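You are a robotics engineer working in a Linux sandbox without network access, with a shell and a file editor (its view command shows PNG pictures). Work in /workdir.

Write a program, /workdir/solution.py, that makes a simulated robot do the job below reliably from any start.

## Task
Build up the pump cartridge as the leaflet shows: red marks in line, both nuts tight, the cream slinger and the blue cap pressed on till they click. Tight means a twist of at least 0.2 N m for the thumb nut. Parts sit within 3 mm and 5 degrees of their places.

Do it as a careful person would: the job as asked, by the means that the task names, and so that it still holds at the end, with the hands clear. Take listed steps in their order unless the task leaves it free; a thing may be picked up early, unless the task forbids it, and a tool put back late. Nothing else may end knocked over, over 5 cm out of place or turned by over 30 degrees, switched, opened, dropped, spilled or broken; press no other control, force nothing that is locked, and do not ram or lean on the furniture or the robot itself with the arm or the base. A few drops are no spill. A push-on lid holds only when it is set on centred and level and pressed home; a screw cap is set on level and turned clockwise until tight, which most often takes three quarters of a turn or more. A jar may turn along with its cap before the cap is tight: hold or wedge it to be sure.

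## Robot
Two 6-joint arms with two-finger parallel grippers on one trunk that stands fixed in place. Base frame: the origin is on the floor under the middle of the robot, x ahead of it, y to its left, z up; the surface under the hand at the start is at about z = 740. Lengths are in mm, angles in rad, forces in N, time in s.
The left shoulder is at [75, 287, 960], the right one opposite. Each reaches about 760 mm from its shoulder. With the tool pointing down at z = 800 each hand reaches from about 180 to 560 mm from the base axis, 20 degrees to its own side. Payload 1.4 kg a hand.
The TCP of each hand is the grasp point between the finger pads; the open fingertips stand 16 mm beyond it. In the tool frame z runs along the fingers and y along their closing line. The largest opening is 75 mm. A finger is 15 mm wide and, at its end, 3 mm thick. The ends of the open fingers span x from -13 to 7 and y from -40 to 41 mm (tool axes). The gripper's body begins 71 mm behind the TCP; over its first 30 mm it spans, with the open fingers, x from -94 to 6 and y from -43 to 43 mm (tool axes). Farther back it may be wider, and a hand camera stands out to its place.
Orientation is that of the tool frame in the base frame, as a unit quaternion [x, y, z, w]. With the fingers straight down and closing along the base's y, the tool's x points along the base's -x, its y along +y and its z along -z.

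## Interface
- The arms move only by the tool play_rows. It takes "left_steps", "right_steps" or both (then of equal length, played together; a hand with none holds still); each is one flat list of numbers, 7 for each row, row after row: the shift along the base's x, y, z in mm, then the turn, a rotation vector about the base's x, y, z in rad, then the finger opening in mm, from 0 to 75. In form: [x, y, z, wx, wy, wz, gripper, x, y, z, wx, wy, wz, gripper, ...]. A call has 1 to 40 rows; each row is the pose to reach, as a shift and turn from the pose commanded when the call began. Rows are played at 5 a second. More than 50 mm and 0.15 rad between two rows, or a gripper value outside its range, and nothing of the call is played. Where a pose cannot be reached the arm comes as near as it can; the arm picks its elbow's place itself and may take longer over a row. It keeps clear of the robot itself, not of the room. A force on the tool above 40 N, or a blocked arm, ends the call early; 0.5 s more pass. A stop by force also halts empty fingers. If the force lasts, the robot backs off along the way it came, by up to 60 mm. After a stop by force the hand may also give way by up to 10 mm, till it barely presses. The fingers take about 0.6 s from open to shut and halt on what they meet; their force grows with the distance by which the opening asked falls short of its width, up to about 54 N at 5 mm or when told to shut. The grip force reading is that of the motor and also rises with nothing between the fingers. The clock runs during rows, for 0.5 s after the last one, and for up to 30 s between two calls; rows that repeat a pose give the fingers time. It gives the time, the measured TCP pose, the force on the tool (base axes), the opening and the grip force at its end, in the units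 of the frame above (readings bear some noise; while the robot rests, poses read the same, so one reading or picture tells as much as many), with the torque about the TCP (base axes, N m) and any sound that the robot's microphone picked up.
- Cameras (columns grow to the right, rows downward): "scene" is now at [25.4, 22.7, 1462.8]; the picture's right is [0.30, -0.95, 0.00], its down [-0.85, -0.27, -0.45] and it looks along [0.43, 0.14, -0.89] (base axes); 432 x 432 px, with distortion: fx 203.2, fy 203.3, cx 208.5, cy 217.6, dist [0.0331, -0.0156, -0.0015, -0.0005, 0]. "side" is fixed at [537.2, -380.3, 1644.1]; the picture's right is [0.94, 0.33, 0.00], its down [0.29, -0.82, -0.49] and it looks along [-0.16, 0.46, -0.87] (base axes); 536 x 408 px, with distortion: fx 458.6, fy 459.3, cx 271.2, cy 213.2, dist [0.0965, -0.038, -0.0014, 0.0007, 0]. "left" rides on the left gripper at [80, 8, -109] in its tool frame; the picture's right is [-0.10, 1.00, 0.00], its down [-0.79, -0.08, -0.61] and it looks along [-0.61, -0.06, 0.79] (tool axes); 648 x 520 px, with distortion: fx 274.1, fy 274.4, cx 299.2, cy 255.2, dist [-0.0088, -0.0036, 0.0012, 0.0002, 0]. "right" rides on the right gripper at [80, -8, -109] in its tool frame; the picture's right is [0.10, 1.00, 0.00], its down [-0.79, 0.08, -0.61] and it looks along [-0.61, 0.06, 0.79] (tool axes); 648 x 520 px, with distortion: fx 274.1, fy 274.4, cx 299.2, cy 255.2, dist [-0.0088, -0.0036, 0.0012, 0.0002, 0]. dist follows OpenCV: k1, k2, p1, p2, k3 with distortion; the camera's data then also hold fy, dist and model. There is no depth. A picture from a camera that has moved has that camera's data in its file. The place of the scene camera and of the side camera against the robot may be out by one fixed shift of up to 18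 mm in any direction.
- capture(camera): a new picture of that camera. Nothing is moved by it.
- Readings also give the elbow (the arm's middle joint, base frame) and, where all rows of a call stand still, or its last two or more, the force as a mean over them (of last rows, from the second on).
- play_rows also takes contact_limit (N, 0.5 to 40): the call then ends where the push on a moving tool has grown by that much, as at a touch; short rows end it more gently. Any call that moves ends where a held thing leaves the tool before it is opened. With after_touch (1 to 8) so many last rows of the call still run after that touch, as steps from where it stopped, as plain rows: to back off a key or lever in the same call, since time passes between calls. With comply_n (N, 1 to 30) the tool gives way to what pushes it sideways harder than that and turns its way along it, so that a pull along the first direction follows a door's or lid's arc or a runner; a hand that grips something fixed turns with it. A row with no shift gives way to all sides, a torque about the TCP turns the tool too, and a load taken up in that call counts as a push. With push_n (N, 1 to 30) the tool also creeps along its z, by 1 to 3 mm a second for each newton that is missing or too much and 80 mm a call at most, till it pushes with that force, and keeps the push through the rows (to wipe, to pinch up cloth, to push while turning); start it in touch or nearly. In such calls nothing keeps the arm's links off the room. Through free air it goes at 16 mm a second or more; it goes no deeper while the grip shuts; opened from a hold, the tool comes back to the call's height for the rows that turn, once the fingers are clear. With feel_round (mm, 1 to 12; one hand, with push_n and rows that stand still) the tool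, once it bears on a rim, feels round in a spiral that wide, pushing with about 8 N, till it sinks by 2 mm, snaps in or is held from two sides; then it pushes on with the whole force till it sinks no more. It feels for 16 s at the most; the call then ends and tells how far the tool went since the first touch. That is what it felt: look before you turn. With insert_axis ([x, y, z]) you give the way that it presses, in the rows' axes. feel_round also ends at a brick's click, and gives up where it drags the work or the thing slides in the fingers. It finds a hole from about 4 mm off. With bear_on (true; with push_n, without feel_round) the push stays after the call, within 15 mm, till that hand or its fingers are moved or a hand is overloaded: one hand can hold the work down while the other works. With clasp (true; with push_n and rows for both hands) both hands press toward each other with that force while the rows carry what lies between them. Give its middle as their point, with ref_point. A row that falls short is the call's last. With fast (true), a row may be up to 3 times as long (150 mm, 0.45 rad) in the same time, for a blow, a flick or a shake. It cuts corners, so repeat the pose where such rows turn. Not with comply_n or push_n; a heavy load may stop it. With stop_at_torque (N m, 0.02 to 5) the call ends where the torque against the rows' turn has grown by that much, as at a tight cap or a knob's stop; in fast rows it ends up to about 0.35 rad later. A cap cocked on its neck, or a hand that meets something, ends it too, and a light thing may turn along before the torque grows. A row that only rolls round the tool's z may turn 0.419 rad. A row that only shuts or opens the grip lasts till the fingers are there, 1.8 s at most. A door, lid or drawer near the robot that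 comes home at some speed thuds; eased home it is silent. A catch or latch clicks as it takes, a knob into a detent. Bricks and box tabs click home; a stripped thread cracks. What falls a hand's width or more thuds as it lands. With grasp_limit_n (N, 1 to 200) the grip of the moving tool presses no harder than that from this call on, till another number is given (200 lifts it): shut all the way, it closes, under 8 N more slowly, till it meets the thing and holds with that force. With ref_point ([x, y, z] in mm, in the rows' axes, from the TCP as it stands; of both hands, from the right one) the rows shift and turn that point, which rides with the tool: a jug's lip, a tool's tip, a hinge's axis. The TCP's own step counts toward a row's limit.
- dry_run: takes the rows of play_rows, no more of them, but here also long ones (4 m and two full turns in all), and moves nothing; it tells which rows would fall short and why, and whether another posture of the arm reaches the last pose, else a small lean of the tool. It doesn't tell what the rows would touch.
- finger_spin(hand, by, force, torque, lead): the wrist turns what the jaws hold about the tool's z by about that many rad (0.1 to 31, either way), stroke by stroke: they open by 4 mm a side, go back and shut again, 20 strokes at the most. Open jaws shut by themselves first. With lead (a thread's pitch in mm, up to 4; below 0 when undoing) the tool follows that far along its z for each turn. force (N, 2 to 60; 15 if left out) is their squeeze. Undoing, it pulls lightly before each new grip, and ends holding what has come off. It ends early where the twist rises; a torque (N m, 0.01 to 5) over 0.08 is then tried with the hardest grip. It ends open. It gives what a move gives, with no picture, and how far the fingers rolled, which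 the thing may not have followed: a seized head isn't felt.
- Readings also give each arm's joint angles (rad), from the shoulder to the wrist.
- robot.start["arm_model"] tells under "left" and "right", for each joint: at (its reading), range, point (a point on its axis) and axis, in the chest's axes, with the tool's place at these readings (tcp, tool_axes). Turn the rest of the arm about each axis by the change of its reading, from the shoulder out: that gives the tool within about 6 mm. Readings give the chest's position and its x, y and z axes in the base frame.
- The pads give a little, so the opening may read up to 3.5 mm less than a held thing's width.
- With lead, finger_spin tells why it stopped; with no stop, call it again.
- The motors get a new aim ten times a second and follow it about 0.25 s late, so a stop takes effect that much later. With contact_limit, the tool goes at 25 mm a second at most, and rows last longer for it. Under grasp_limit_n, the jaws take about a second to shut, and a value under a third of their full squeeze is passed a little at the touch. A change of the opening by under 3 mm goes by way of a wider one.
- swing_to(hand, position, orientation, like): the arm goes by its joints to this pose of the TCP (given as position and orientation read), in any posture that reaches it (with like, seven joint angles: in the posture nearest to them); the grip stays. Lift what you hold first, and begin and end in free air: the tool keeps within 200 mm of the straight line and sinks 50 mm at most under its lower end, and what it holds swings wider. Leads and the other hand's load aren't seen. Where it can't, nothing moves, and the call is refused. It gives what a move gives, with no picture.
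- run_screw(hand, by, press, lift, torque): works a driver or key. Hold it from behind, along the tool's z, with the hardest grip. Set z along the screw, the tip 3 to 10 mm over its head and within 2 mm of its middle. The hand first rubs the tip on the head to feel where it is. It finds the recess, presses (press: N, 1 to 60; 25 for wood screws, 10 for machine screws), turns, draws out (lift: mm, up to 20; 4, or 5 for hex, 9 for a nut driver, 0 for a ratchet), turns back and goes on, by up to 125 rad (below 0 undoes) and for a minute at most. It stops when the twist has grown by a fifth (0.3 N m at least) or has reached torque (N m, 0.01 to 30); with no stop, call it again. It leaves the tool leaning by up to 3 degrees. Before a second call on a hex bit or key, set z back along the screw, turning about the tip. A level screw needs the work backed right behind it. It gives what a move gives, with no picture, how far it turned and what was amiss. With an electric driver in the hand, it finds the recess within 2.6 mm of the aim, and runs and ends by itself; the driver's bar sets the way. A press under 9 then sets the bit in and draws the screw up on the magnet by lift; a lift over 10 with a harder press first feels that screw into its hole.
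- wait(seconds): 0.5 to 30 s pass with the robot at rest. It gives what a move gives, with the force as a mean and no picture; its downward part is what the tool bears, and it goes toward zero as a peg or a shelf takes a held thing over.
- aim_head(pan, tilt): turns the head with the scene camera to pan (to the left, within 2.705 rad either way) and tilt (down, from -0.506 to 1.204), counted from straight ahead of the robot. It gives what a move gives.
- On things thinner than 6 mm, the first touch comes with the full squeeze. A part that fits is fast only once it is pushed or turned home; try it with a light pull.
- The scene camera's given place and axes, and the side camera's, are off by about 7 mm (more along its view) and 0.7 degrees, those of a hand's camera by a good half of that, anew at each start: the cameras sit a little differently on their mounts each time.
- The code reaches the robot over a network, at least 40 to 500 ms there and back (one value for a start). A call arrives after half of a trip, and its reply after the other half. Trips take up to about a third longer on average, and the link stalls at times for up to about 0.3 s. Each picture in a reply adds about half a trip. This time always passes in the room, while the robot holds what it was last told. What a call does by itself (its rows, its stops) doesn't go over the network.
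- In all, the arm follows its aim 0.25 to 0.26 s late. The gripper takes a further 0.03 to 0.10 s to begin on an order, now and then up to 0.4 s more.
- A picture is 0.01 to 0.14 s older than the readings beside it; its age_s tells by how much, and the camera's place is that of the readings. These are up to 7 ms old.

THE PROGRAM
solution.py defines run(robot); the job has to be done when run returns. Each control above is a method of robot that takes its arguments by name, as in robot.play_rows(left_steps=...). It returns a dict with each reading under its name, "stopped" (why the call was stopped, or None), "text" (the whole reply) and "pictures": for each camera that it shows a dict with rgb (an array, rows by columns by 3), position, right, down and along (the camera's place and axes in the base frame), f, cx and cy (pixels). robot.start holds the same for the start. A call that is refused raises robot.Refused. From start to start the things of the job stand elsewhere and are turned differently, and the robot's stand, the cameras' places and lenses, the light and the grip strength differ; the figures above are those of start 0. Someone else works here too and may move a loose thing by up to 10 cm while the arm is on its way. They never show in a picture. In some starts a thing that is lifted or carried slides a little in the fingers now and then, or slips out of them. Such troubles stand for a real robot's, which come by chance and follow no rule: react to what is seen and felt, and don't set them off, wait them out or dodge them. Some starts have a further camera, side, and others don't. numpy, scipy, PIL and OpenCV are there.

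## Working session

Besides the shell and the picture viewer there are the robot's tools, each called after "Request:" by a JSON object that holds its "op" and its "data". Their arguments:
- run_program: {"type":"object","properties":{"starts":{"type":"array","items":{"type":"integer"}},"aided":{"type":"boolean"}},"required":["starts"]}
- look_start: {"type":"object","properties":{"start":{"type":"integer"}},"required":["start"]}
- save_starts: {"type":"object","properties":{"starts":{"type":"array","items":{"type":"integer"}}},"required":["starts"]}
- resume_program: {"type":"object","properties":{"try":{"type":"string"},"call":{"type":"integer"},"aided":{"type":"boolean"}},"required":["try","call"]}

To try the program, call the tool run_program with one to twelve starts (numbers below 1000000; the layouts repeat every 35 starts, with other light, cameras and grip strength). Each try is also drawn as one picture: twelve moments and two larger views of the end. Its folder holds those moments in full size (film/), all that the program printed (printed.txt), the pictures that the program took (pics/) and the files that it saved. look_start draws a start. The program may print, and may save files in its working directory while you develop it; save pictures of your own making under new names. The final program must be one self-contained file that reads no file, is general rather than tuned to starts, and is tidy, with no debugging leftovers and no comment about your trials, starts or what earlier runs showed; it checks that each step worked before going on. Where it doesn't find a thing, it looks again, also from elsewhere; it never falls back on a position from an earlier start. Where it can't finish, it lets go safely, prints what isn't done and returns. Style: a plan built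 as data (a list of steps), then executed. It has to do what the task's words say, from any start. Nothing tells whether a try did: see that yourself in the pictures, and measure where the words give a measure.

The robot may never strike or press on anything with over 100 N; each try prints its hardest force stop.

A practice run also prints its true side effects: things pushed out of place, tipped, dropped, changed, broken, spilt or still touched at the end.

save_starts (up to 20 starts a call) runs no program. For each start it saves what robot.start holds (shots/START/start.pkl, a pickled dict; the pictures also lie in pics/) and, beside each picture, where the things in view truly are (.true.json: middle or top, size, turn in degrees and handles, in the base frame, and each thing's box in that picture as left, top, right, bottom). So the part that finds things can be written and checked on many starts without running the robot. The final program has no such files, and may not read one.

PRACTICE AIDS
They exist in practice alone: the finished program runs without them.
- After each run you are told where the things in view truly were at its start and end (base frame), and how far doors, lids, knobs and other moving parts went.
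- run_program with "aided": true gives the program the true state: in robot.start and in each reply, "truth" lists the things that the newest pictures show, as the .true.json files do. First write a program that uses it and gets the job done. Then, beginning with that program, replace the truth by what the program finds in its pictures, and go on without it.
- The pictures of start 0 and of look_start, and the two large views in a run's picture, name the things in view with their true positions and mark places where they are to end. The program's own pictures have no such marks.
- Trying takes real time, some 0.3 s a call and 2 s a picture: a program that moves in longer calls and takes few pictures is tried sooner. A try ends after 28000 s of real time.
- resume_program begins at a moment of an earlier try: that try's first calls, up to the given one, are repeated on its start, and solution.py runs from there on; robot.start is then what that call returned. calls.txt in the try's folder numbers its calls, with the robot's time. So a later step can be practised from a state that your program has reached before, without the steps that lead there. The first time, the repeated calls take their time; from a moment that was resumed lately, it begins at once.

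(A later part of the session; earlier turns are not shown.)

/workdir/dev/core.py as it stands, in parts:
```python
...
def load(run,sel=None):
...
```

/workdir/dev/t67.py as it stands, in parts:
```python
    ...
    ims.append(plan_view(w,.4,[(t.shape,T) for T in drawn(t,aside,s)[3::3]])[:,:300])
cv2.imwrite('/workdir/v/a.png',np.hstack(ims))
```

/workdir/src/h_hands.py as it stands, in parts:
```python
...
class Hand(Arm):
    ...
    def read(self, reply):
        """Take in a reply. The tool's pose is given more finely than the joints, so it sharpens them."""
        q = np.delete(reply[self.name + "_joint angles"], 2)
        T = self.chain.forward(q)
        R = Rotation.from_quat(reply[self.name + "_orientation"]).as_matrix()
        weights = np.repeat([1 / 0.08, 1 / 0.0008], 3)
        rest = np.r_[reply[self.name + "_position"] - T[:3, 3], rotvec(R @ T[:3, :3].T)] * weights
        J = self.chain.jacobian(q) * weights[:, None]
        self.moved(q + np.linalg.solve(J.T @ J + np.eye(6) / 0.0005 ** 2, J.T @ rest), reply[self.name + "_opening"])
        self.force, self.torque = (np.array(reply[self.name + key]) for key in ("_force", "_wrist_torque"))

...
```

View /workdir/runs/038_start354/film.png

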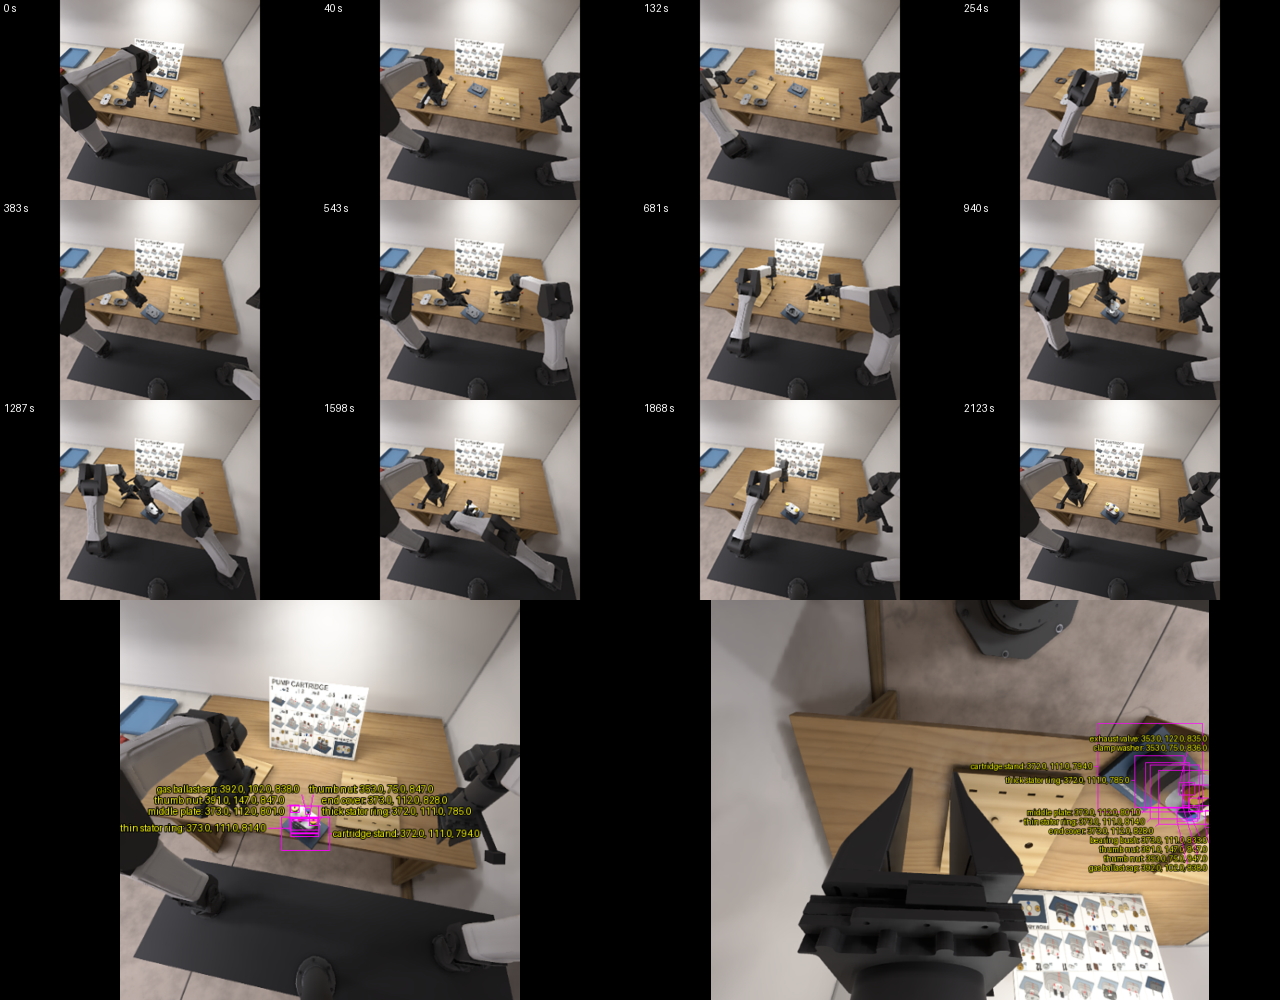

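```bash
cd /workdir; cat src/m_job.py
```

```text
# ---------------------------------------------------------------- the job

@dataclass(eq=False)
class Step:
    """One part to be fitted: its seat on another part, and the heights over the seat at which it meets a rim."""

    kind: Kind
    on: Kind
    seat: np.ndarray
    rims: tuple
    drop: float = 0.0  # the height from which it is left to slide home, or is pressed or screwed home
    aside: float = 0.0  # how far the first rim's middle lies off the seat's, along y
    finish: str = ""


PLAN = [
    *[Step(PIN, STAND, flat(x, y, 22), (12,), drop=3) for x, y in PIN_HOLES],
    Step(THICK_RING, STAND, flat(0, 0, 34), (74, 14)),
    Step(TALL_ROTOR, STAND, flat(0, 0, 23.5), (22, 10.5), aside=1.5),
    *[Step(LONG_VANE, TALL_ROTOR, flat(x, 0, 10.5), (21.5,), drop=15) for x in (16, -16)],
    Step(MIDDLE_PLATE, STAND, flat(0, 0, 56), (52,)),
    Step(THIN_RING, STAND, flat(0, 0, 66), (42,)),
    Step(SHORT_ROTOR, TALL_ROTOR, flat(0, 0, 42.5), (16, 9.5), aside=1.5),
    *[Step(SHORT_VANE, SHORT_ROTOR, flat(x, 0, 0), (15.5,), drop=10) for x in (16, -16)],
    Step(COVER, STAND, flat(0, 0, 82), (26,)),
    *[Step(WASHER, STAND, flat(x, 0, 94), (14,), drop=6) for x in STUDS],
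    *[Step(NUT, STAND, flat(x, 0, 98), (10,), drop=3, finish="screw") for x in STUDS],
    Step(BUSH, COVER, flat(0, 0, 3), (25, 9)),
    Step(SLINGER, BUSH, flat(0, 0, 18), (7,), finish="click"),
    Step(CAP, COVER, flat(0, -PORT, 3), (9,), finish="click"),
    Step(VALVE, COVER, flat(0, PORT, 3), (9,), drop=2),
]
AROUND = np.array(list(product(np.arange(-3.6, 3.7, 0.3), np.arange(-3.6, 3.7, 0.3), [0])))
ATTEMPTS = 10
EASY_REACH = 460
TIGHT = 0.28  # N m: the twist asked for, and some more for the joints' friction


class Fitter:
    """Works through the plan."""

    def __init__(self, robot):
        self.world, self.wishes, self.placed = World(robot), {}, {}
        for arm in self.world.arms:
            arm.read(robot.start)
            arm.stay()

    # ------------------------------------------------ getting ready

    def survey(self, _):
        pictures = sweep(self.world)
        if self.world.bench is None:
            find_fixtures(self.world, pictures)
        find_parts(self.world, pictures)

    def bring_stand_near(self, _):
        """Slide the stand into reach where it is too far off, first putting aside the parts that are in its way."""
        world = self.world
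        for _ in range(12):
            self.seek_lost()
            if not world.holder and min(reach_of(arm, world.stand.centre) for arm in world.arms) < EASY_REACH:
                return
            shift, parts = plan_slide(world)
            if parts and not world.holder:
                grip, arm, part = cheapest((picking(arm, part, part.T), arm, part)
                                           for arm in world.arms for part in parts)
                pick(arm, part, grip)
            if world.holder:
                way = [(STAND_SWEEP, shifted(world.stand.T, share * shift)) for share in np.linspace(0, 1, 5)]
                self.put_aside(world.holder, way)
            elif norm(shift) > 15:
                slide_stand(world, shift)
            else:
                return

    # ------------------------------------------------ fetching a part

    def seat(self, step):
        return self.world.all(step.on)[0].T @ step.seat

    def placing(self, arm, grips, part, step, least=0.0):
        seat = self.seat(step)
        return placing(arm, grips, part, seat, step.drop, CLEAR_HEIGHT - seat[2, 3], least=least)

    def wanted(self, arm, part, step):
        """All grips of a part, at what it costs this arm to fit the part from them."""
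        if arm not in self.wishes:
            grips = self.wishes[arm] = self.placing(arm, grips_of(part.kind), part, step)
            grips.cost = on_any_side(grips.cost, part.kind)
        return self.wishes[arm]

    def handover(self, arm, grip, part, step, tries):
        """How the other hand can take a part out of this grip to fit it. A short vane has no room for two hands."""
        if part.kind is SHORT_VANE:
            return Meeting(np.inf)
        return meeting(arm, grip, self.wanted(self.world.other(arm), part, step), tries)

    def choose_grip(self, part, T, step):
        """The cost, the arm and the grip to take a part from T with: to fit it, to pass it on or to stand it up."""
        picks = {arm: picking(arm, part, T) for arm in self.world.arms}
        options = [(np.inf, None, None)]
        for arm, grips in picks.items():
            if len(grips.best()):
                total = grips.cost + self.wanted(arm, part, step).cost
                if tilt_of(T) > 1:
                    total = np.minimum(total, grips.cost + standing_cost(part.kind) + 4)
                options.append((total.min(), arm, grips[total.argmin()]))
        for (some, gain), (arm, grips) in product([(np.s_[:24:3], 2.5), (np.s_[1::3], 10)], picks.items()):
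            ways = len(grips) // len(part.kind.symmetries)
            for grip in grips[grips.cost.reshape(-1, ways).argmin(0) * ways + np.arange(ways)].best(90)[some]:
                if min(option[0] for option in options) > grip.cost + gain:
                    cost = self.handover(arm, grip, part, step, 2500).cost
                    options.append((grip.cost + 2 + min(cost, 12), arm, grip))
        return min(options, key=lambda option: option[0])

    def take(self, step):
        """Pick up the part for a step that is the easiest to fit, or draw it to where it can be picked up."""
        world = self.world
        self.seek_lost()
        if all(part.fitted for part in world.all(step.kind)):
            find_parts(world, sweep(world))
        parts = [part for part in world.all(step.kind) if not part.fitted]
        if not parts:
            raise Trouble(f"no {step.kind.name} is to be seen")
        if step.kind in SIGNS:
            tell_way_round(world, parts[0])
        _, arm, grip, part = min(((*self.choose_grip(part, part.T, step), part) for part in parts),
                                 key=lambda option: option[0])
        shift = None
        if arm is None:
            arm = by_nearness(world, part.centre)[0]
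            try:
                grip, shift = cheapest([(improvised(arm, part), None), *drags(arm, part)])
            except Trouble:
                world.lose(part)
                raise
        if shift is None:
            pick(arm, part, grip)
        else:
            drag(arm, part, grip, shift)

    def put_aside(self, arm, keep_free=(), step=None):
        """Set the held part down, for a step so that it is easy to take up and fit from there."""
        part = arm.held
        taker = min(self.world.arms, key=lambda hand: self.wanted(hand, part, step).cost.min()) if step else arm
        tools = list(islice(resting_places(arm, taker, keep_free), 16 if step else 1))
        if not tools:
            raise Trouble(f"there is no place to put the {part.kind.name} down")
        if step:
            tools = sorted(tools[::4 if part.kind.alike == ROUND and tilt_of(tools[0] @ part.local) < 0.1 else 1],
                           key=lambda tool: round(2 * min(self.choose_grip(part, tool @ part.local, step)[0], 99)))
        set_down(arm, tools[0])

    def fetch(self, step):
        """Get a part for the step into a hand that can fit it. Gives that arm and its grip."""
        world, passed = self.world, False
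        for _ in range(12):
            if not world.holder:
                self.take(step)
                continue
            arm, part = world.holder, world.holder.held
            ways = self.placing(arm, held_grip(arm).turned(part.kind), part, step, -1).best()
            cost, plan = ways.cost.min(initial=np.inf), Meeting(np.inf)
            if cost > 2.5 and not passed and arm.firm:
                plan = self.handover(arm, held_grip(arm)[0], part, step, 10000)
            passed = plan.cost + 2 < cost
            if passed:
                pass_on(arm, plan)
            elif len(ways):
                if arm.gentle:
                    arm.shut()
                return arm, ways[0]
            else:
                self.put_aside(arm, step=step)
        raise Trouble(f"no grip was found from which the {step.kind.name} can be fitted")

    # ------------------------------------------------ fitting it

    def stack(self, step):
        """What to look at to learn where a step's seat is."""
        top = [part for part in self.placed.values() if part.kind in PLATES][-1:]
        return list(dict.fromkeys([self.world.stand, *top, *self.world.all(step.on)]))

    def line_up(self, arm, step, grip):
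        """Hold the part just over its first rim and look from two sides. Gives the tool's pose for each height."""
        world, part, other = self.world, arm.held, self.world.other(arm)
        part.reframe(inv(grip.G @ part.local))

        def tool(height):
            return raised(self.seat(step), height) @ inv(part.local)

        other.make_room(world.stand.centre)
        arm.travel(arm.inverse(tool(CLEAR_HEIGHT - self.seat(step)[2, 3])))
        world.stand.loosen(scatter((1, 1, 0), (0, 0, 1)))
        picture = arm.look()
        if not any([sighted(world, picture, thing) for thing in self.stack(step)[:2]]):
            world.lose(world.stand)
            raise Trouble("the stand is not where it was")
        sight_held(arm, picture)
        arm.settle(arm.straight(tool(step.rims[0] + 7)))
        points = np.r_[ring(part.T[:3, 3], min(part.kind.size[0], 80)), ring(part.centre, 4)]
        side = other.look_at(points, 30, taken=[arm.camera.T[:3, 3]], shun=[arm.inverse(tool(step.drop))])
        may_have_slid(part, 0.5, 1.5)
        for picture in (side, arm.look()):
            for thing in (*self.stack(step), part):
                sighted(world, picture, thing)
        return tool

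    def offset(self, part, step):
        """Where a part is, counted from its seat."""
        return part.T[:3, 3] - self.seat(step)[:3, 3]

    def tap(self, arm, step, tool, rim, aim, miss):
        """Set the part on a rim and push it on lightly. Gives where it landed and where it got to.

        The landing is made by the shoulder alone: the other joints stick, so it is known where the part comes down.
        """
        q = arm.inverse(shifted(tool(rim), aim - miss))
        dip = SHOULDER / -arm.chain.jacobian(q)[2, 1]
        arm.play([*arm.straight(shifted(tool(rim + 4), aim), pace=8), *(q - 3.5 * dip + SHAKE),
                  *(q + SHOULDER * FRICTION + np.outer((0, 1.5, 2.5), dip))])
        landed = self.offset(arm.held, step)
        if landed[2] > rim + 3 and arm.force[2] > 10:
            arm.bias = np.zeros(6)
            raise Trouble(f"something is in the way of the {step.kind.name}")
        deeper = shifted(tool(max(rim - 6, step.drop)), landed * (1, 1, 0) - miss) @ arm.held.local
        wiggle = (0, 0.04, 0.04, -0.04, -0.04, 0) if miss.any() and step.kind.alike < ROUND else (0,)
        arm.push = np.r_[-1.5 * miss.any() * Z, 0, 0, 0]
        arm.shake(arm.inverse(deeper @ turn(Z, wiggle) @ inv(arm.held.local)))
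        arm.push = np.zeros(6)
        return landed, self.offset(arm.held, step)

    def start_thread(self, arm):
        """Turn the held nut a little while bearing on it, till it stays on its stud against a light pull."""
        def arc(angle):
            tools = arm.held.T @ turn(Z, np.linspace(0, angle, 5)) @ inv(arm.held.local)
            low, high = (arm.inverse(raised(tools, height)) for height in (-2, 9))
            return low[np.minimum.accumulate(np.minimum(arm.room(low), arm.room(high))) > 0]

        forth, back = arc(-0.5), arc(0.5)
        for _ in range(3):
            arm.push = np.r_[-3 * Z, 0, 0, 0]
            arm.shake([arm.q, *back, *back[::-1], *forth])
            T, arm.push = arm.T, np.zeros(6)
            arm.shake(arm.straight(raised(T, 9), pace=5))
            caught = arm.T[2, 3] - T[2, 3] < 4.5
            arm.shake([arm.inverse(T)])
            if caught:
                return
        raise Trouble("the thumb nut's thread does not catch")

    def feel_in(self, arm, step, tool, rim, middle):
        """Tap the part on a rim, each time where the way in is likeliest, till it goes in. Gives where it did."""
        odds, miss = (1 + (AROUND ** 2).sum(1) / 2) ** -2.5, np.zeros(3)
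        caught = np.exp(-cdist(AROUND, AROUND, "sqeuclidean"))
        for _ in range(10):
            aim = middle + AROUND[(caught @ odds).argmax()]
            landed, there = self.tap(arm, step, tool, rim, aim, miss)
            if there[2] < rim - (1.6 if step.finish == "screw" else 2.7):
                return there * (1, 1, 0)
            miss += 0.5 * (landed - aim) * (1, 1, 0)
            for tried, share in ((landed, 0.85), (there, 0.5)):
                odds = odds * (1 - share * np.exp(-((middle + AROUND - tried)[:, :2] ** 2).sum(1) / 0.7))
        raise Trouble(f"the {step.kind.name} does not go in")

    def lower(self, arm, step, tool):
        middle = step.aside * self.world.stand.T[:3, 1]
        for rim in step.rims:
            middle = (self.feel_in(arm, step, tool, rim, middle) - middle) / 2
        if step.finish:
            return
        for further in (0, 3, 6):
            if self.offset(arm.held, step)[2] > step.drop + 1 + further / 4:
                arm.shake(arm.straight(shifted(tool((step.drop or -2) - further), middle), pace=6))
        if self.offset(arm.held, step)[2] > step.drop + 3:
            raise Trouble(f"the {step.kind.name} does not go home")

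    def bear_down(self, arm, forces):
        """Push straight down, harder and harder till there is a click, then ease off."""
        T, clicks = arm.T, self.world.clicks
        for force in forces:
            if self.world.clicks <= clicks:
                arm.push = np.r_[-force * Z, 0, 0, 0]
                arm.shake([arm.inverse(raised(T, arm.T[2, 3] - T[2, 3]))])
        arm.push = np.outer(np.linspace(0.9, 0.1, 10), arm.push)
        arm.play([arm.goal] * 10)
        arm.push = np.zeros(6)

    def rise(self, arm):
        """Draw the empty hand straight up off the stack."""
        T = arm.T
        arm.goal, arm.push = arm.q, np.zeros(6)
        ends = raised(T, np.linspace(max(CLEAR_HEIGHT + 15 - T[2, 3], 30), 10, 6))
        arm.line(ends[np.argmax(arm.room(arm.inverse(ends)) > 0)], pace=10)

    def release(self, arm, step):
        """Let go of the part, opening as wide as there is room."""
        world, part = self.world, arm.held
        height = self.offset(part, step)[2] if step.finish == "screw" else 0
        openings = np.minimum(arm.width + np.array([5, 9, 14]), WIDEST)
        way_up = raised(arm.T, np.array([0, 10, 25]))
        gaps = [hand_gap(way_up, wide, wide, world.obstacles(), 2.5).min() for wide in openings]
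        let_go(arm, openings[np.argmax(gaps + openings / 20)], world.stand)
        doubt = scatter((0.6, 0.6, 0.3), (0.3, 0.3, 1.5))
        part.reset(inv(world.stand.T) @ raised(self.seat(step), height), doubt, world.stand)
        part.fitted, self.placed[step] = True, part
        self.rise(arm)

    def place(self, step):
        arm, grip = self.fetch(step)
        tool, clicks = self.line_up(arm, step, grip), self.world.clicks
        try:
            self.lower(arm, step, tool)
            if step.finish == "screw":
                self.start_thread(arm)
            if step.finish == "click" and self.world.clicks == clicks:
                self.bear_down(arm, (6, 11, 16, 22) if arm.T[2, 2] < -0.7 else (6,))
        except Trouble:
            if self.world.clicks <= clicks:
                raise
        self.release(arm, step)

    # ------------------------------------------------ finishing and checking

    def press(self, part, height, forces):
        """Push a part that stands so high over its seat home with the shut fingertips."""
        world = self.world
        grip, arm = cheapest((placing(arm, fingertip_poses(part), part, part.T, 4, height + 35), arm)
                             for arm in world.arms)
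        world.other(arm).make_room(part.centre)
        arm.settle(arm.way_to(arm.inverse(raised(part.T @ grip.G, height + 35))), 0)
        sighted(world, arm.look(), world.stand)
        arm.settle(arm.straight(raised(part.T @ grip.G, height + 6)))
        arm.shake(arm.straight(raised(part.T @ grip.G, -1), pace=4))
        self.bear_down(arm, forces)
        self.rise(arm)

    def is_tight(self, arm, arc):
        """Turn the nut on in small steps, as hard as the fingers can. Tells whether it bore the twist asked for."""
        felt = 0.0
        for q in arc[norm(arc - arm.q, axis=1).argmin() + 1:][:9]:
            arm.play([q, q], 0)
            felt = max(felt, arm.torque[2])
            if felt > 1.5 * TIGHT:
                break
        return felt > TIGHT

    def give_stroke(self, arm, rows, quick):
        """Shut the fingers on a nut and turn it through the rows. Tells whether it went stiffly."""
        try:
            arm.play([rows[0], rows[0], *rows], 0, **({"fast": True} if quick else {"stop_at_torque": 0.2}))
        except Stopped as stop:
            if "torque" in str(stop) or "held thing" in str(stop):
                return True
            raise
        return arm.torque[2] > 0.2

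    def tighten(self, nut, seat):
        """Run a nut down stroke by stroke, quickly at first, till it is tight."""
        world, opening, caught = self.world, 38, nut.T[2, 3] - seat[2, 3]
        (_, grip, angle), arm = max(((stroke(arm, nut), arm) for arm in world.arms), key=lambda option: option[0][0])
        if grip is None:
            raise Trouble("no hand can turn the nut")

        def arc(step):
            return arm.inverse(nut.T @ turn(Z, -np.linspace(0, angle, int(angle / step) + 2)) @ grip.G)

        world.other(arm).withdraw()
        arm.settle(arm.way_to(arm.inverse(raised(nut.T @ grip.G, 30)), opening), opening)
        picture = arm.look()
        nut.loosen(scatter((0, 0, 1), 0))
        for thing in (world.stand, *world.all(COVER), nut):
            sighted(world, picture, thing)
        arm.settle(arm.straight(nut.T @ grip.G, pace=12))
        quick, tight = True, False
        try:
            for count in range(int((caught + 5) * 2 * np.pi / angle)):
                quick &= count * angle < 30 and nut.T[2, 3] > seat[2, 3] + 1.5
                stiff = self.give_stroke(arm, arc(0.3 if quick else 0.13), quick)
                between_fingers = 20 < arm.opening < 28
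                quick, tight = quick and not stiff, stiff and between_fingers and self.is_tight(arm, arc(0.07))
                nut.local = raised(nut.local, -np.clip(nut.T[2, 3] - seat[2, 3], 0, angle / 2 / np.pi))
                if tight or not between_fingers:
                    break
                back = arc(0.3)[norm(arc(0.3) - arm.goal, axis=1).argmin()::-1]
                arm.play([arm.goal, arm.goal, *back], opening, fast=True)
                if stiff or count % 4 == 1:
                    arm.settle(back[-1:])
        finally:
            arm.grip(opening)
        self.rise(arm)
        if not tight:
            raise Trouble("the thumb nut does not come tight")
        nut.local = inv(world.stand.T) @ seat

    def inspect(self, step, pictures):
        """How clearly the pictures show the step's part at its seat, and how high over it."""
        part, seat = self.placed[step], self.seat(step)
        guesses = [(part.kind, T) for T in raised(seat, np.arange(0, step.drop + 7, 3))]
        prior = scatter(1, min(60 / part.shape.radius, 5), pose(part.shape.centre))
        finding = recognise(guesses, prior, pictures, self.world.bodies(part), False)
        return finding.merit, finding.T[2, 3] - seat[2, 3] if finding.kind else 0

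    def has_strayed(self, part):
        """Whether a part that isn't to be seen at its seat is found somewhere else."""
        world = self.world
        world.lose(part)
        known = list(world.things)
        self.seek_lost()
        if any(norm(thing.centre - part.centre) > 7 for thing in world.all(part.kind) if thing not in known):
            return True
        world.things = [*known, part]
        return False

    def check(self, step):
        """Look whether the part sits home, and push it there if it has stuck on the way."""
        world, part, pictures = self.world, self.placed[step], []
        for arm in world.arms:
            if norm(arm.T[:3, 3] - part.centre) < 350:
                pictures.append(arm.look())
                for thing in self.stack(step):
                    sighted(world, pictures[-1], thing)
        merit, height = self.inspect(step, pictures)
        if merit < 0.35:
            merit, height = self.inspect(step, close_looks(world, part.centre, part.kind.size[0], (50, 50)))
        if merit < 0.33 and not step.finish and self.has_strayed(part):
            del self.placed[step]
            raise Trouble(f"the {part.kind.name} has not stayed in its place")
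        if merit > 0.35 and height > (6 if part.kind is WASHER else 4) and step.drop and not step.finish:
            self.press(part, height, (2, 4))

    def make_fast(self):
        """Press on the parts that click in, till a click has been heard for each."""
        parts = [part for step, part in self.placed.items() if step.finish == "click"]
        for part in reversed(parts):
            if self.world.clicks < len(parts):
                self.press(part, 3, (8, 16, 24))
        if self.world.clicks < len(parts):
            raise Trouble(f"the {parts[-1].kind.name} does not click")

    def carry_out(self, step, attempt):
        """Do a step, or what is left of it. Every other attempt begins with a new grip."""
        world, self.wishes = self.world, {}
        if world.holder and attempt % 2 == 0:
            part = world.holder.held
            self.put_aside(world.holder, step=step if part.kind is step.kind else None)
            if part in world.things:
                world.lose(part)
        if step not in self.placed:
            self.place(step)
        part = self.placed[step]
        if step.finish == "screw":
            self.tighten(part, self.seat(step))
        self.make_fast()
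        self.check(step)

    # ------------------------------------------------ troubles

    def seek_lost(self):
        world = self.world
        while world.lost:
            kind, point = world.lost.pop()
            if kind is STAND:
                seek_stand(world)
            else:
                seek(world, kind, point)

    def recover(self):
        """Get the hands clear, feel whether a held part is still there, and look for whatever is lost."""
        world = self.world
        for arm in world.arms:
            if arm.held:
                arm.goal, arm.push = arm.q, np.zeros(6)
                arm.grip(0)
                if arm.opening < 1.2:
                    world.lose(arm.held)
                    arm.held = None
        for arm in sorted(world.arms, key=lambda arm: arm.held is not None):
            arm.back_off()
        for arm in (*world.arms, world.left):
            if not arm.held:
                with suppress(Trouble):
                    arm.withdraw()
        self.seek_lost()

    def persist(self, action, *arguments):
        """Try an action again and again, putting things right in between."""
        for attempt in range(ATTEMPTS):
            try:
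                if attempt:
                    self.recover()
                return action(*arguments, attempt)
            except Trouble as trouble:
                if attempt == ATTEMPTS - 1:
                    raise
                print(f"trying again: {trouble}")

    def leave(self, _):
        """Put down what is still held and take both hands away."""
        if self.world.holder:
            self.put_aside(self.world.holder)
        for arm in self.world.arms:
            arm.back_off()
            arm.withdraw()
```

```bash
cd /workdir; ls runs/038_start354/pics | wc -l; ls runs/038_start354/pics | head; cat runs/038_start354/film/819_left.json; ls runs/038_start35[0-3]/film; cat src/k_handle.py
```

```text
410
000_left.json
000_left.png
000_right.json
000_right.png
000_scene.json
000_scene.png
000_side.json
000_side.png
003_left.json
003_left.png
runs/038_start350/film:
00_0s.png
01_33s.png
02_150s.png
03_239s.png
04_342s.png
05_478s.png
06_738s.png
07_1029s.png
08_1272s.png
09_1489s.png
10_1837s.png
11_2119s.png

runs/038_start351/film:
00_0s.png
01_33s.png
02_129s.png
03_200s.png
04_288s.png
05_422s.png
06_658s.png
07_911s.png
08_1183s.png
09_1386s.png
10_1622s.png
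11_1810s.png

runs/038_start352/film:
00_0s.png
01_36s.png
02_122s.png
03_222s.png
04_322s.png
05_456s.png
06_632s.png
07_874s.png
08_1141s.png
09_1409s.png
10_1647s.png
11_1836s.png

runs/038_start353/film:
00_0s.png
01_51s.png
02_125s.png
03_239s.png
04_387s.png
05_620s.png
06_880s.png
07_1214s.png
08_1500s.png
09_1857s.png
10_2177s.png
11_2667s.png


# ---------------------------------------------------------------- taking, passing on and putting down

def held_grip(arm):
    """The grip that the arm has on what it holds."""
    return Grips(inv(arm.held.local)[None], *np.array([[arm.width], [arm.width], [0.0 if arm.firm else np.inf]]))


def sighted(world, picture, thing, if_hidden=False):
    """Learn from a picture where a thing is. Tells whether it is there."""
    if picture is None:
        return False
    least = 0.18 if thing.kind.colour is BROWN else 0.38 if thing.kind in PLATES else 0.28
    fit = world.sight(picture, picture.arm, thing, thing.shape, least)
    return fit.quality >= least or if_hidden and fit.seen < 20


def tell_way_round(world, thing):
    """Look at a part's sign till it is plain which way round the part lies."""
    (_, face, flip), eyes = SIGNS[thing.kind], []
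    for elevation, arm in product((45, 30), by_nearness(world, thing.centre)):
        if abs(thing.proof) < 20:
            world.other(arm).make_room(thing.centre)
            picture = arm.look_at(ring(thing.centre, 60), elevation, taken=eyes, along=thing.T[:3, :3] @ face)
            if sighted(world, picture, thing):
                eyes.append(picture.T[:3, 3])
                thing.proof += way_round(thing.kind, thing.T, [picture], world.bodies(thing))
    if thing.proof < 0:
        thing.reframe(flip)
        thing.proof *= -1


def may_have_slid(thing, shift, angle):
    """Allow for a held thing having slid along the pads and swung between them."""
    thing.loosen(scatter((shift, 0.15, shift), (0.7, angle, 0.7), inv(thing.local) @ pose(PAD)))


def sight_held(arm, picture):
    """Find the held thing in the fingers, where it may have slid a little, or more if the picture says so."""
    world, thing = arm.world, arm.held
    may_have_slid(thing, 1.2, 4)
    plain, doubt = world.sight(picture, picture.arm, thing, thing.shape, np.inf).quality, world.P.copy()
    may_have_slid(thing, 4, 12)
    if world.sight(picture, picture.arm, thing, thing.shape, np.inf).quality < plain + 0.12:
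        world.P = doubt
    return sighted(world, picture, thing)


def reach_for(arm, thing, grip):
    """Bring the open fingers round a thing, looking at it twice on the way."""
    world = arm.world

    def tool(back):
        return thing.T @ grip.G @ pose(-back * Z)

    world.other(arm).make_room(thing.centre)
    arm.settle(arm.way_to(arm.inverse(tool(thing.kind.standoff)), grip.opening), grip.opening)
    if not thing.in_hand:
        thing.loosen(scatter(2.5, 3, pose(thing.shape.centre)))
        if thing.kind not in (STAND, *NESTS) or abs(thing.T[2, 2]) < 0.5:
            world.rest(thing)
    for back in (18, 0):
        picture = arm.look()
        sight_fixtures(world, picture, thing.centre)
        if thing.in_hand:
            world.sight(picture, arm, thing.parent, Fingertips(thing.parent.opening))
        if not sighted(world, picture, thing, if_hidden=True) and back:
            if not thing.in_hand:
                world.lose(thing)
            raise Trouble(f"the {thing.kind.name} is not where it was")
        arm.settle(arm.straight(tool(back + 16), tool(back), pace=12))


def close_on(arm, thing, grip):
    """Shut the fingers, make sure that the thing is between them, and reckon where it now sits.

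    At the full squeeze a light part may shoot away, if it lies on its side or the grip is a makeshift one.
    """
    def shortfall():
        return norm((thing.T @ grip.G - arm.T)[:3, 3])

    if shortfall() > 2.5:
        arm.shake([arm.goal])
    before, square = inv(arm.T) @ thing.T, grip.width and (thing.in_hand or abs(thing.T[2, 2]) > 0.97)
    if shortfall() < 8:
        arm.shut(NO_GRASP_LIMIT if square or thing.kind.mass > 0.1 else 6 + 150 * thing.kind.mass)
    width = arm.opening
    if not max(grip.width - 4, 1.2) < width < (grip.width + 2.5 if grip.width else grip.opening - 1.5):
        arm.grip(grip.opening)
        if not thing.in_hand:
            arm.world.lose(thing)
        raise Trouble(f"the fingers, {width} mm apart, missed the {thing.kind.name}")
    off = untwist(pose(-PAD) @ before @ grip.G @ pose(PAD)) * (1, 0, 1, 0, 1, 0)
    arm.held, arm.width, arm.firm = thing, grip.width or width + 1, grip.width > 0
    doubt = scatter(0.15, 0.5) if arm.firm else scatter(3, 8)
    thing.reset(pose(PAD) @ twist(off) @ pose(-PAD) @ inv(grip.G), doubt, arm)
    if thing.kind.reversible and grip.G[2, 2] > 0:
        thing.reframe(thing.kind.end_for_end)
    may_have_slid(thing, 0.7, 2)


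def pick(arm, thing, grip):
    reach_for(arm, thing, grip)
    tool = arm.T
    try:
        close_on(arm, thing, grip)
        arm.lift(30)
    except Trouble:
        arm.world.misses.append(tool)
        raise
    if not arm.firm:
        sight_held(arm, arm.look())


def let_go(arm, opening, parent=None):
    """Take the strain out of the arm and open the fingers."""
    thing, arm.held = arm.held, None
    thing.attach(parent)
    arm.push = np.zeros(6)
    arm.play([arm.q] * 2)
    arm.grip(opening)


def pass_on(giver, plan):
    """Hand the held thing to the other arm."""
    world, thing = giver.world, giver.held
    taker = world.other(giver)
    giver.settle(giver.way_to(plan.q))
    sight_held(giver, giver.look())
    reach_for(taker, thing, plan.grip)
    close_on(taker, thing, plan.grip)
    giver.held = None
    giver.grip(giver.width + 8)
    giver.line(giver.forward(giver.goal) @ pose(-STANDOFF * Z), pace=12)
    taker.line(taker.forward(taker.goal) @ pose(-STANDOFF / 2 * Z))


def on_bench(world, points):
    cells = np.round((points[..., :2] - GRID[0, 0, :2]) / CELL).astype(int).clip(0, np.array(GRID.shape[:2]) - 1)
    return world.bench[cells[..., 0], cells[..., 1]].all(-1)


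def reach_of(arm, points):
    return norm((points - arm.chain.points[0])[..., :2], axis=-1)


def resting_places(arm, taker, keep_free=()):
    """Poses of the tool that put the held thing on a free place in the taker's reach: upright, or else as it hangs."""
    world, thing = arm.world, arm.held
    shape, grip, (tray,) = thing.shape, held_grip(arm), world.all(PLATE_TRAY)
    places = RANDOM.uniform((180, -450, TABLE), (600, 620, TABLE), (5000, 3))
    on_tray = np.all(np.abs(apply(inv(tray.T), places)[:, :2]) < tray.kind.size[:2] / 2 - shape.radius - 8, axis=1)
    on_tray &= norm(places - apply(tray.T, TRAY_SLOT), axis=1) > 25
    gap = np.min([other.hull.distance(apply(inv(T), places + (8 + 15 * on_tray[:, None]) * Z))
                  + 99 * on_tray * (other is tray.shape)
                  for other, T in [*world.obstacles(), *keep_free]], 0) - shape.radius
    places[:, 2] += 15 * on_tray
    stretch = sum(np.maximum(np.abs(reach_of(hand, places) - 340) - 80, 0) for hand in (arm, taker))
    worth = np.minimum(gap, 45) - stretch / 3
    worth[~on_bench(world, ring(places[:, None], 2 * shape.radius + 40)) | (gap < 3)] = -np.inf
    chosen = []
    while len(chosen) < 25 and np.isfinite(worth).any():
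        chosen.append(pose(places[worth.argmax()]))
        worth[norm(places - chosen[-1][:3, 3], axis=1) < 40] = -np.inf
    for attitude in (pose(), pose(R=thing.T[:3, :3]), DOWN @ pose(R=thing.local[:3, :3]))[::2 if arm.firm else 1]:
        lying = attitude @ pose(-shape.centre)
        tips = apply(grip.G[0], spread(TIP_CORNERS, min(arm.width + 5, WIDEST)))
        lying = raised(lying, -apply(lying, np.r_[shape.corners, tips])[:, 2].min())
        ways = Grips(turn(Z, angles(24)) @ lying @ grip.G, *np.repeat([grip.width, grip.width, [0]], 24, axis=1))
        for place in chosen:
            yield from place @ RANDOM.permutation(placing(arm, ways, thing, place, 0, 60).best(24).G)[:4]


def set_down(arm, tool):
    """Put the held thing down. If it is not upright it may roll over, so it has to be looked for."""
    thing = arm.held
    arm.settle(arm.way_to(arm.inverse(raised(tool, 60))))
    arm.settle(arm.straight(raised(tool, 6)))
    arm.line(raised(tool, -4), pace=3)
    let_go(arm, arm.width + 14)
    arm.back_off()
    if tilt_of(thing.T) > 0.15 or not arm.firm:
        arm.world.lose(thing)


def plan_slide(world):
    """The shift that brings the stand into easy reach of the arms, and the parts that lie in its way."""
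    stand, shifts = world.stand, np.array(list(product(range(-260, 1, 10), range(-150, 151, 10), [0])))
    nearer, farther = np.sort([reach_of(arm, stand.T[:3, 3] + shifts) for arm in world.arms], axis=0)
    cost = np.maximum(nearer - 425, 0) / 15 + np.maximum(farther - 480, 0) / 120 + norm(shifts, axis=1) / 250
    cost += np.maximum(330 - stand.T[0, 3] - shifts[:, 0], 0) / 15
    touched = {}
    for thing in world.things[1:]:
        points, ways = apply(inv(stand.T) @ thing.T, thing.shape.cloud)[:, :2], (shifts @ stand.T[:3, :2])[:, None]
        gaps = np.array([(np.abs(points - share * ways) - STAND.size[:2] / 2).max(2).min(1)
                         for share in np.arange(9) / 8])
        touched[thing] = gaps.min(0) < np.minimum(gaps[0] - 0.5, 22)
        cost[touched[thing]] += np.inf if thing.kind in FIXTURES else 1.5
    return shifts[cost.argmin()], [thing for thing in touched if touched[thing][cost.argmin()]]


def cheapest(options):
    """Of some entries that begin with a set of grips: the best grip of all, with the rest of its entry."""
    options = [(grips.best()[0], *rest) for grips, *rest in options if len(grips.best())]
    if not options:
        raise Trouble("no hand can get at it")
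    return min(options, key=lambda option: option[0].cost)


def slide_stand(world, shift):
    """Slide the stand by its block or, a short way at a time as it may swing round, by a stud."""
    stand = world.stand
    options = [(picking(arm, stand, stand.T), arm) for arm in world.arms]
    for grips, arm in options:
        grips.cost += picking(arm, stand, shifted(stand.T, shift)).cost
    grip, arm = cheapest(options)
    if grip.width < 10:
        shift = unit(shift) * min(norm(shift), 70)
    reach_for(arm, stand, grip)
    close_on(arm, stand, grip)
    try:
        arm.push = np.r_[12 * unit(shift), 0, 0, 0]
        arm.line(shifted(arm.forward(arm.goal), shift), pace=7)
    finally:
        let_go(arm, grip.opening)
        stand.reset(flat(*stand.T[:2, 3], TABLE, yaw_of(stand.T)), scatter((4, 4, 0.1), (0.02, 0.02, 4)))
        world.lose(stand)
    arm.line(arm.T @ pose(-STAND.standoff * Z), pace=12)


def drawn(part, aside, shift):
    """The poses of a part on its way as it is drawn by a point aside from its middle, behind which it swings round."""
    shares, handle = np.linspace(0, 1, 7), part.centre + aside
    angle = np.arctan2(np.cross(shift, aside)[2], shift @ aside)
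    rate = norm(aside) * norm(shift) / (aside @ aside + 30 ** 2)
    swing = 2 * np.arctan(np.tan(angle / 2) * np.exp(-rate * shares)) - angle
    return pose(handle + np.outer(shares, shift)) @ turn(Z, swing) @ pose(-handle) @ part.T


def drags(arm, part):
    """Ways to draw a part with the shut fingertips to where it is easier to grip: a plate by a hole, others by the top.

    Each is a set of poses for the fingers, at costs that compare with those of makeshift grips, and the shift.
    """
    world, is_plate = arm.world, part.kind in PLATES
    outward, depth = unit((part.centre - arm.chain.points[0]) * (1, 1, 0)), 9 if is_plate else 4
    for aside in np.outer((0, *STUDS), part.T[:3, 0]) if is_plate else [4 * outward]:
        start = placing(arm, fingertip_poses(part, aside), part, part.T, -depth, 30).best(150)
        for length, way in product((45, 90, 150) if len(start) else (), turn(Z, angles(24))[:, :3, 0]):
            poses = drawn(part, aside, length * way)
            points, end = apply(raised(poses, 1), part.shape.cloud), poses[-1]
            gaps = np.min([shape.distance(apply(inv(T), points), 25).min(1) for shape, T in world.obstacles(part)], 0)
            if gaps.min() < min(gaps[0], 4) - 0.5 or not on_bench(world, ring(end[:3, 3], 140)):
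                continue
            grips, ease = start, picking(arm, part, end).cost.min()
            for share in (0.5, 1):
                grips = placing(arm, grips, part, shifted(part.T, share * length * way), -depth, 30)
            usual = 1 if is_plate and tilt_of(end) < 0.08 and np.isfinite(ease) else 4.5
            ease = min(ease, reach_of(arm, end[:3, 3]) / 10 - 8 * is_plate * abs(outward @ end[:3, 0]))
            grips.cost = usual + (grips.cost / 3 + ease + length / 100 + norm(aside) / 20 - gaps[-1] / 10) / 100
            grips.cost += miss_cost(world, part.T @ grips.G)
            yield grips, length * way


def drag(arm, part, grip, shift):
    reach_for(arm, part, grip)
    T, force = raised(arm.forward(arm.goal), -5), 2 + 10 * part.kind.mass
    arm.world.misses.append(arm.T)
    part.reset(shifted(part.T, 0.6 * shift), scatter(3, 3))
    arm.world.lose(part)
    arm.push = np.r_[-force * Z, 0, 0, 0]
    arm.shake(arm.straight(T, pace=3))
    arm.push[:2] = 0.6 * force * unit(shift)[:2]
    arm.line(shifted(T, shift), pace=8)
    arm.back_off()cat: runs/038_start354/film/819_left.json: No such file or directory
```

```bash
cd /workdir; cat runs/038_start354/pics/819_left.json; cat > dev/endv.py <<'EOF'
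"""endv.py run start:x,y ... : montage of the last hand pictures, cropped round the stack"""
import sys,glob,json,cv2,numpy as np
run=sys.argv[1];tiles=[]
for a in sys.argv[2:]:
    s,p=a.split(':');P=np.array([*map(float,p.split(',')),815.])
    fs=sorted(glob.glob(f'/workdir/runs/{run}_start{s}/pics/*.json'),key=lambda f:int(f.split('/')[-1].split('_')[0]))
    got=[]
    for f in fs[::-1]:
        c=json.load(open(f));d=P-np.array(c['position'])
        z=d@c['along']
        if z<50: continue
        u,v=c['cx']+c['f']*(d@c['right'])/z,c['cy']+c['f']*(d@c['down'])/z
        if not(40<u<608 and 40<v<480): continue
        r=c['f']*75/z
        im=cv2.imread(f[:-4]+'png');S=300/(2*r)
        t=cv2.warpAffine(im,np.array([[S,0,-(u-r)*S],[0,S,-(v-r)*S]]),(300,300),flags=cv2.INTER_CUBIC)
        cv2.putText(t,s+' '+f.split('/')[-1][:-5],(3,14),0,.5,(0,255,255),1);got.append(t)
        if len(got)==2:break
    tiles+=got
while len(tiles)%6: tiles.append(np.zeros_like(tiles[0]))
cv2.imwrite('/workdir/v/a.png',np.vstack([np.hstack(tiles[i:i+6]) for i in range(0,len(tiles),6)]))
EOF
python dev/endv.py 038 350:396,71 351:418,89 352:438,153 353:469,181 354:372,111 355:454,209 356:496,224 357:414,83 358:478,135 359:410,10 360:465,157 361:499,199
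```

```text
{"position": [292.0, 370.5, 821.3], "right": [0.7512, 0.6057, 0.2624], "down": [-0.4308, 0.1486, 0.8902], "along": [0.5002, -0.7817, 0.3725], "f": 274.1, "cx": 299.2, "cy": 255.2, "fy": 274.4, "dist": [-0.0088, -0.0036, 0.0012, 0.0002, 0], "model": "radial", "age_s": 0.133}
```

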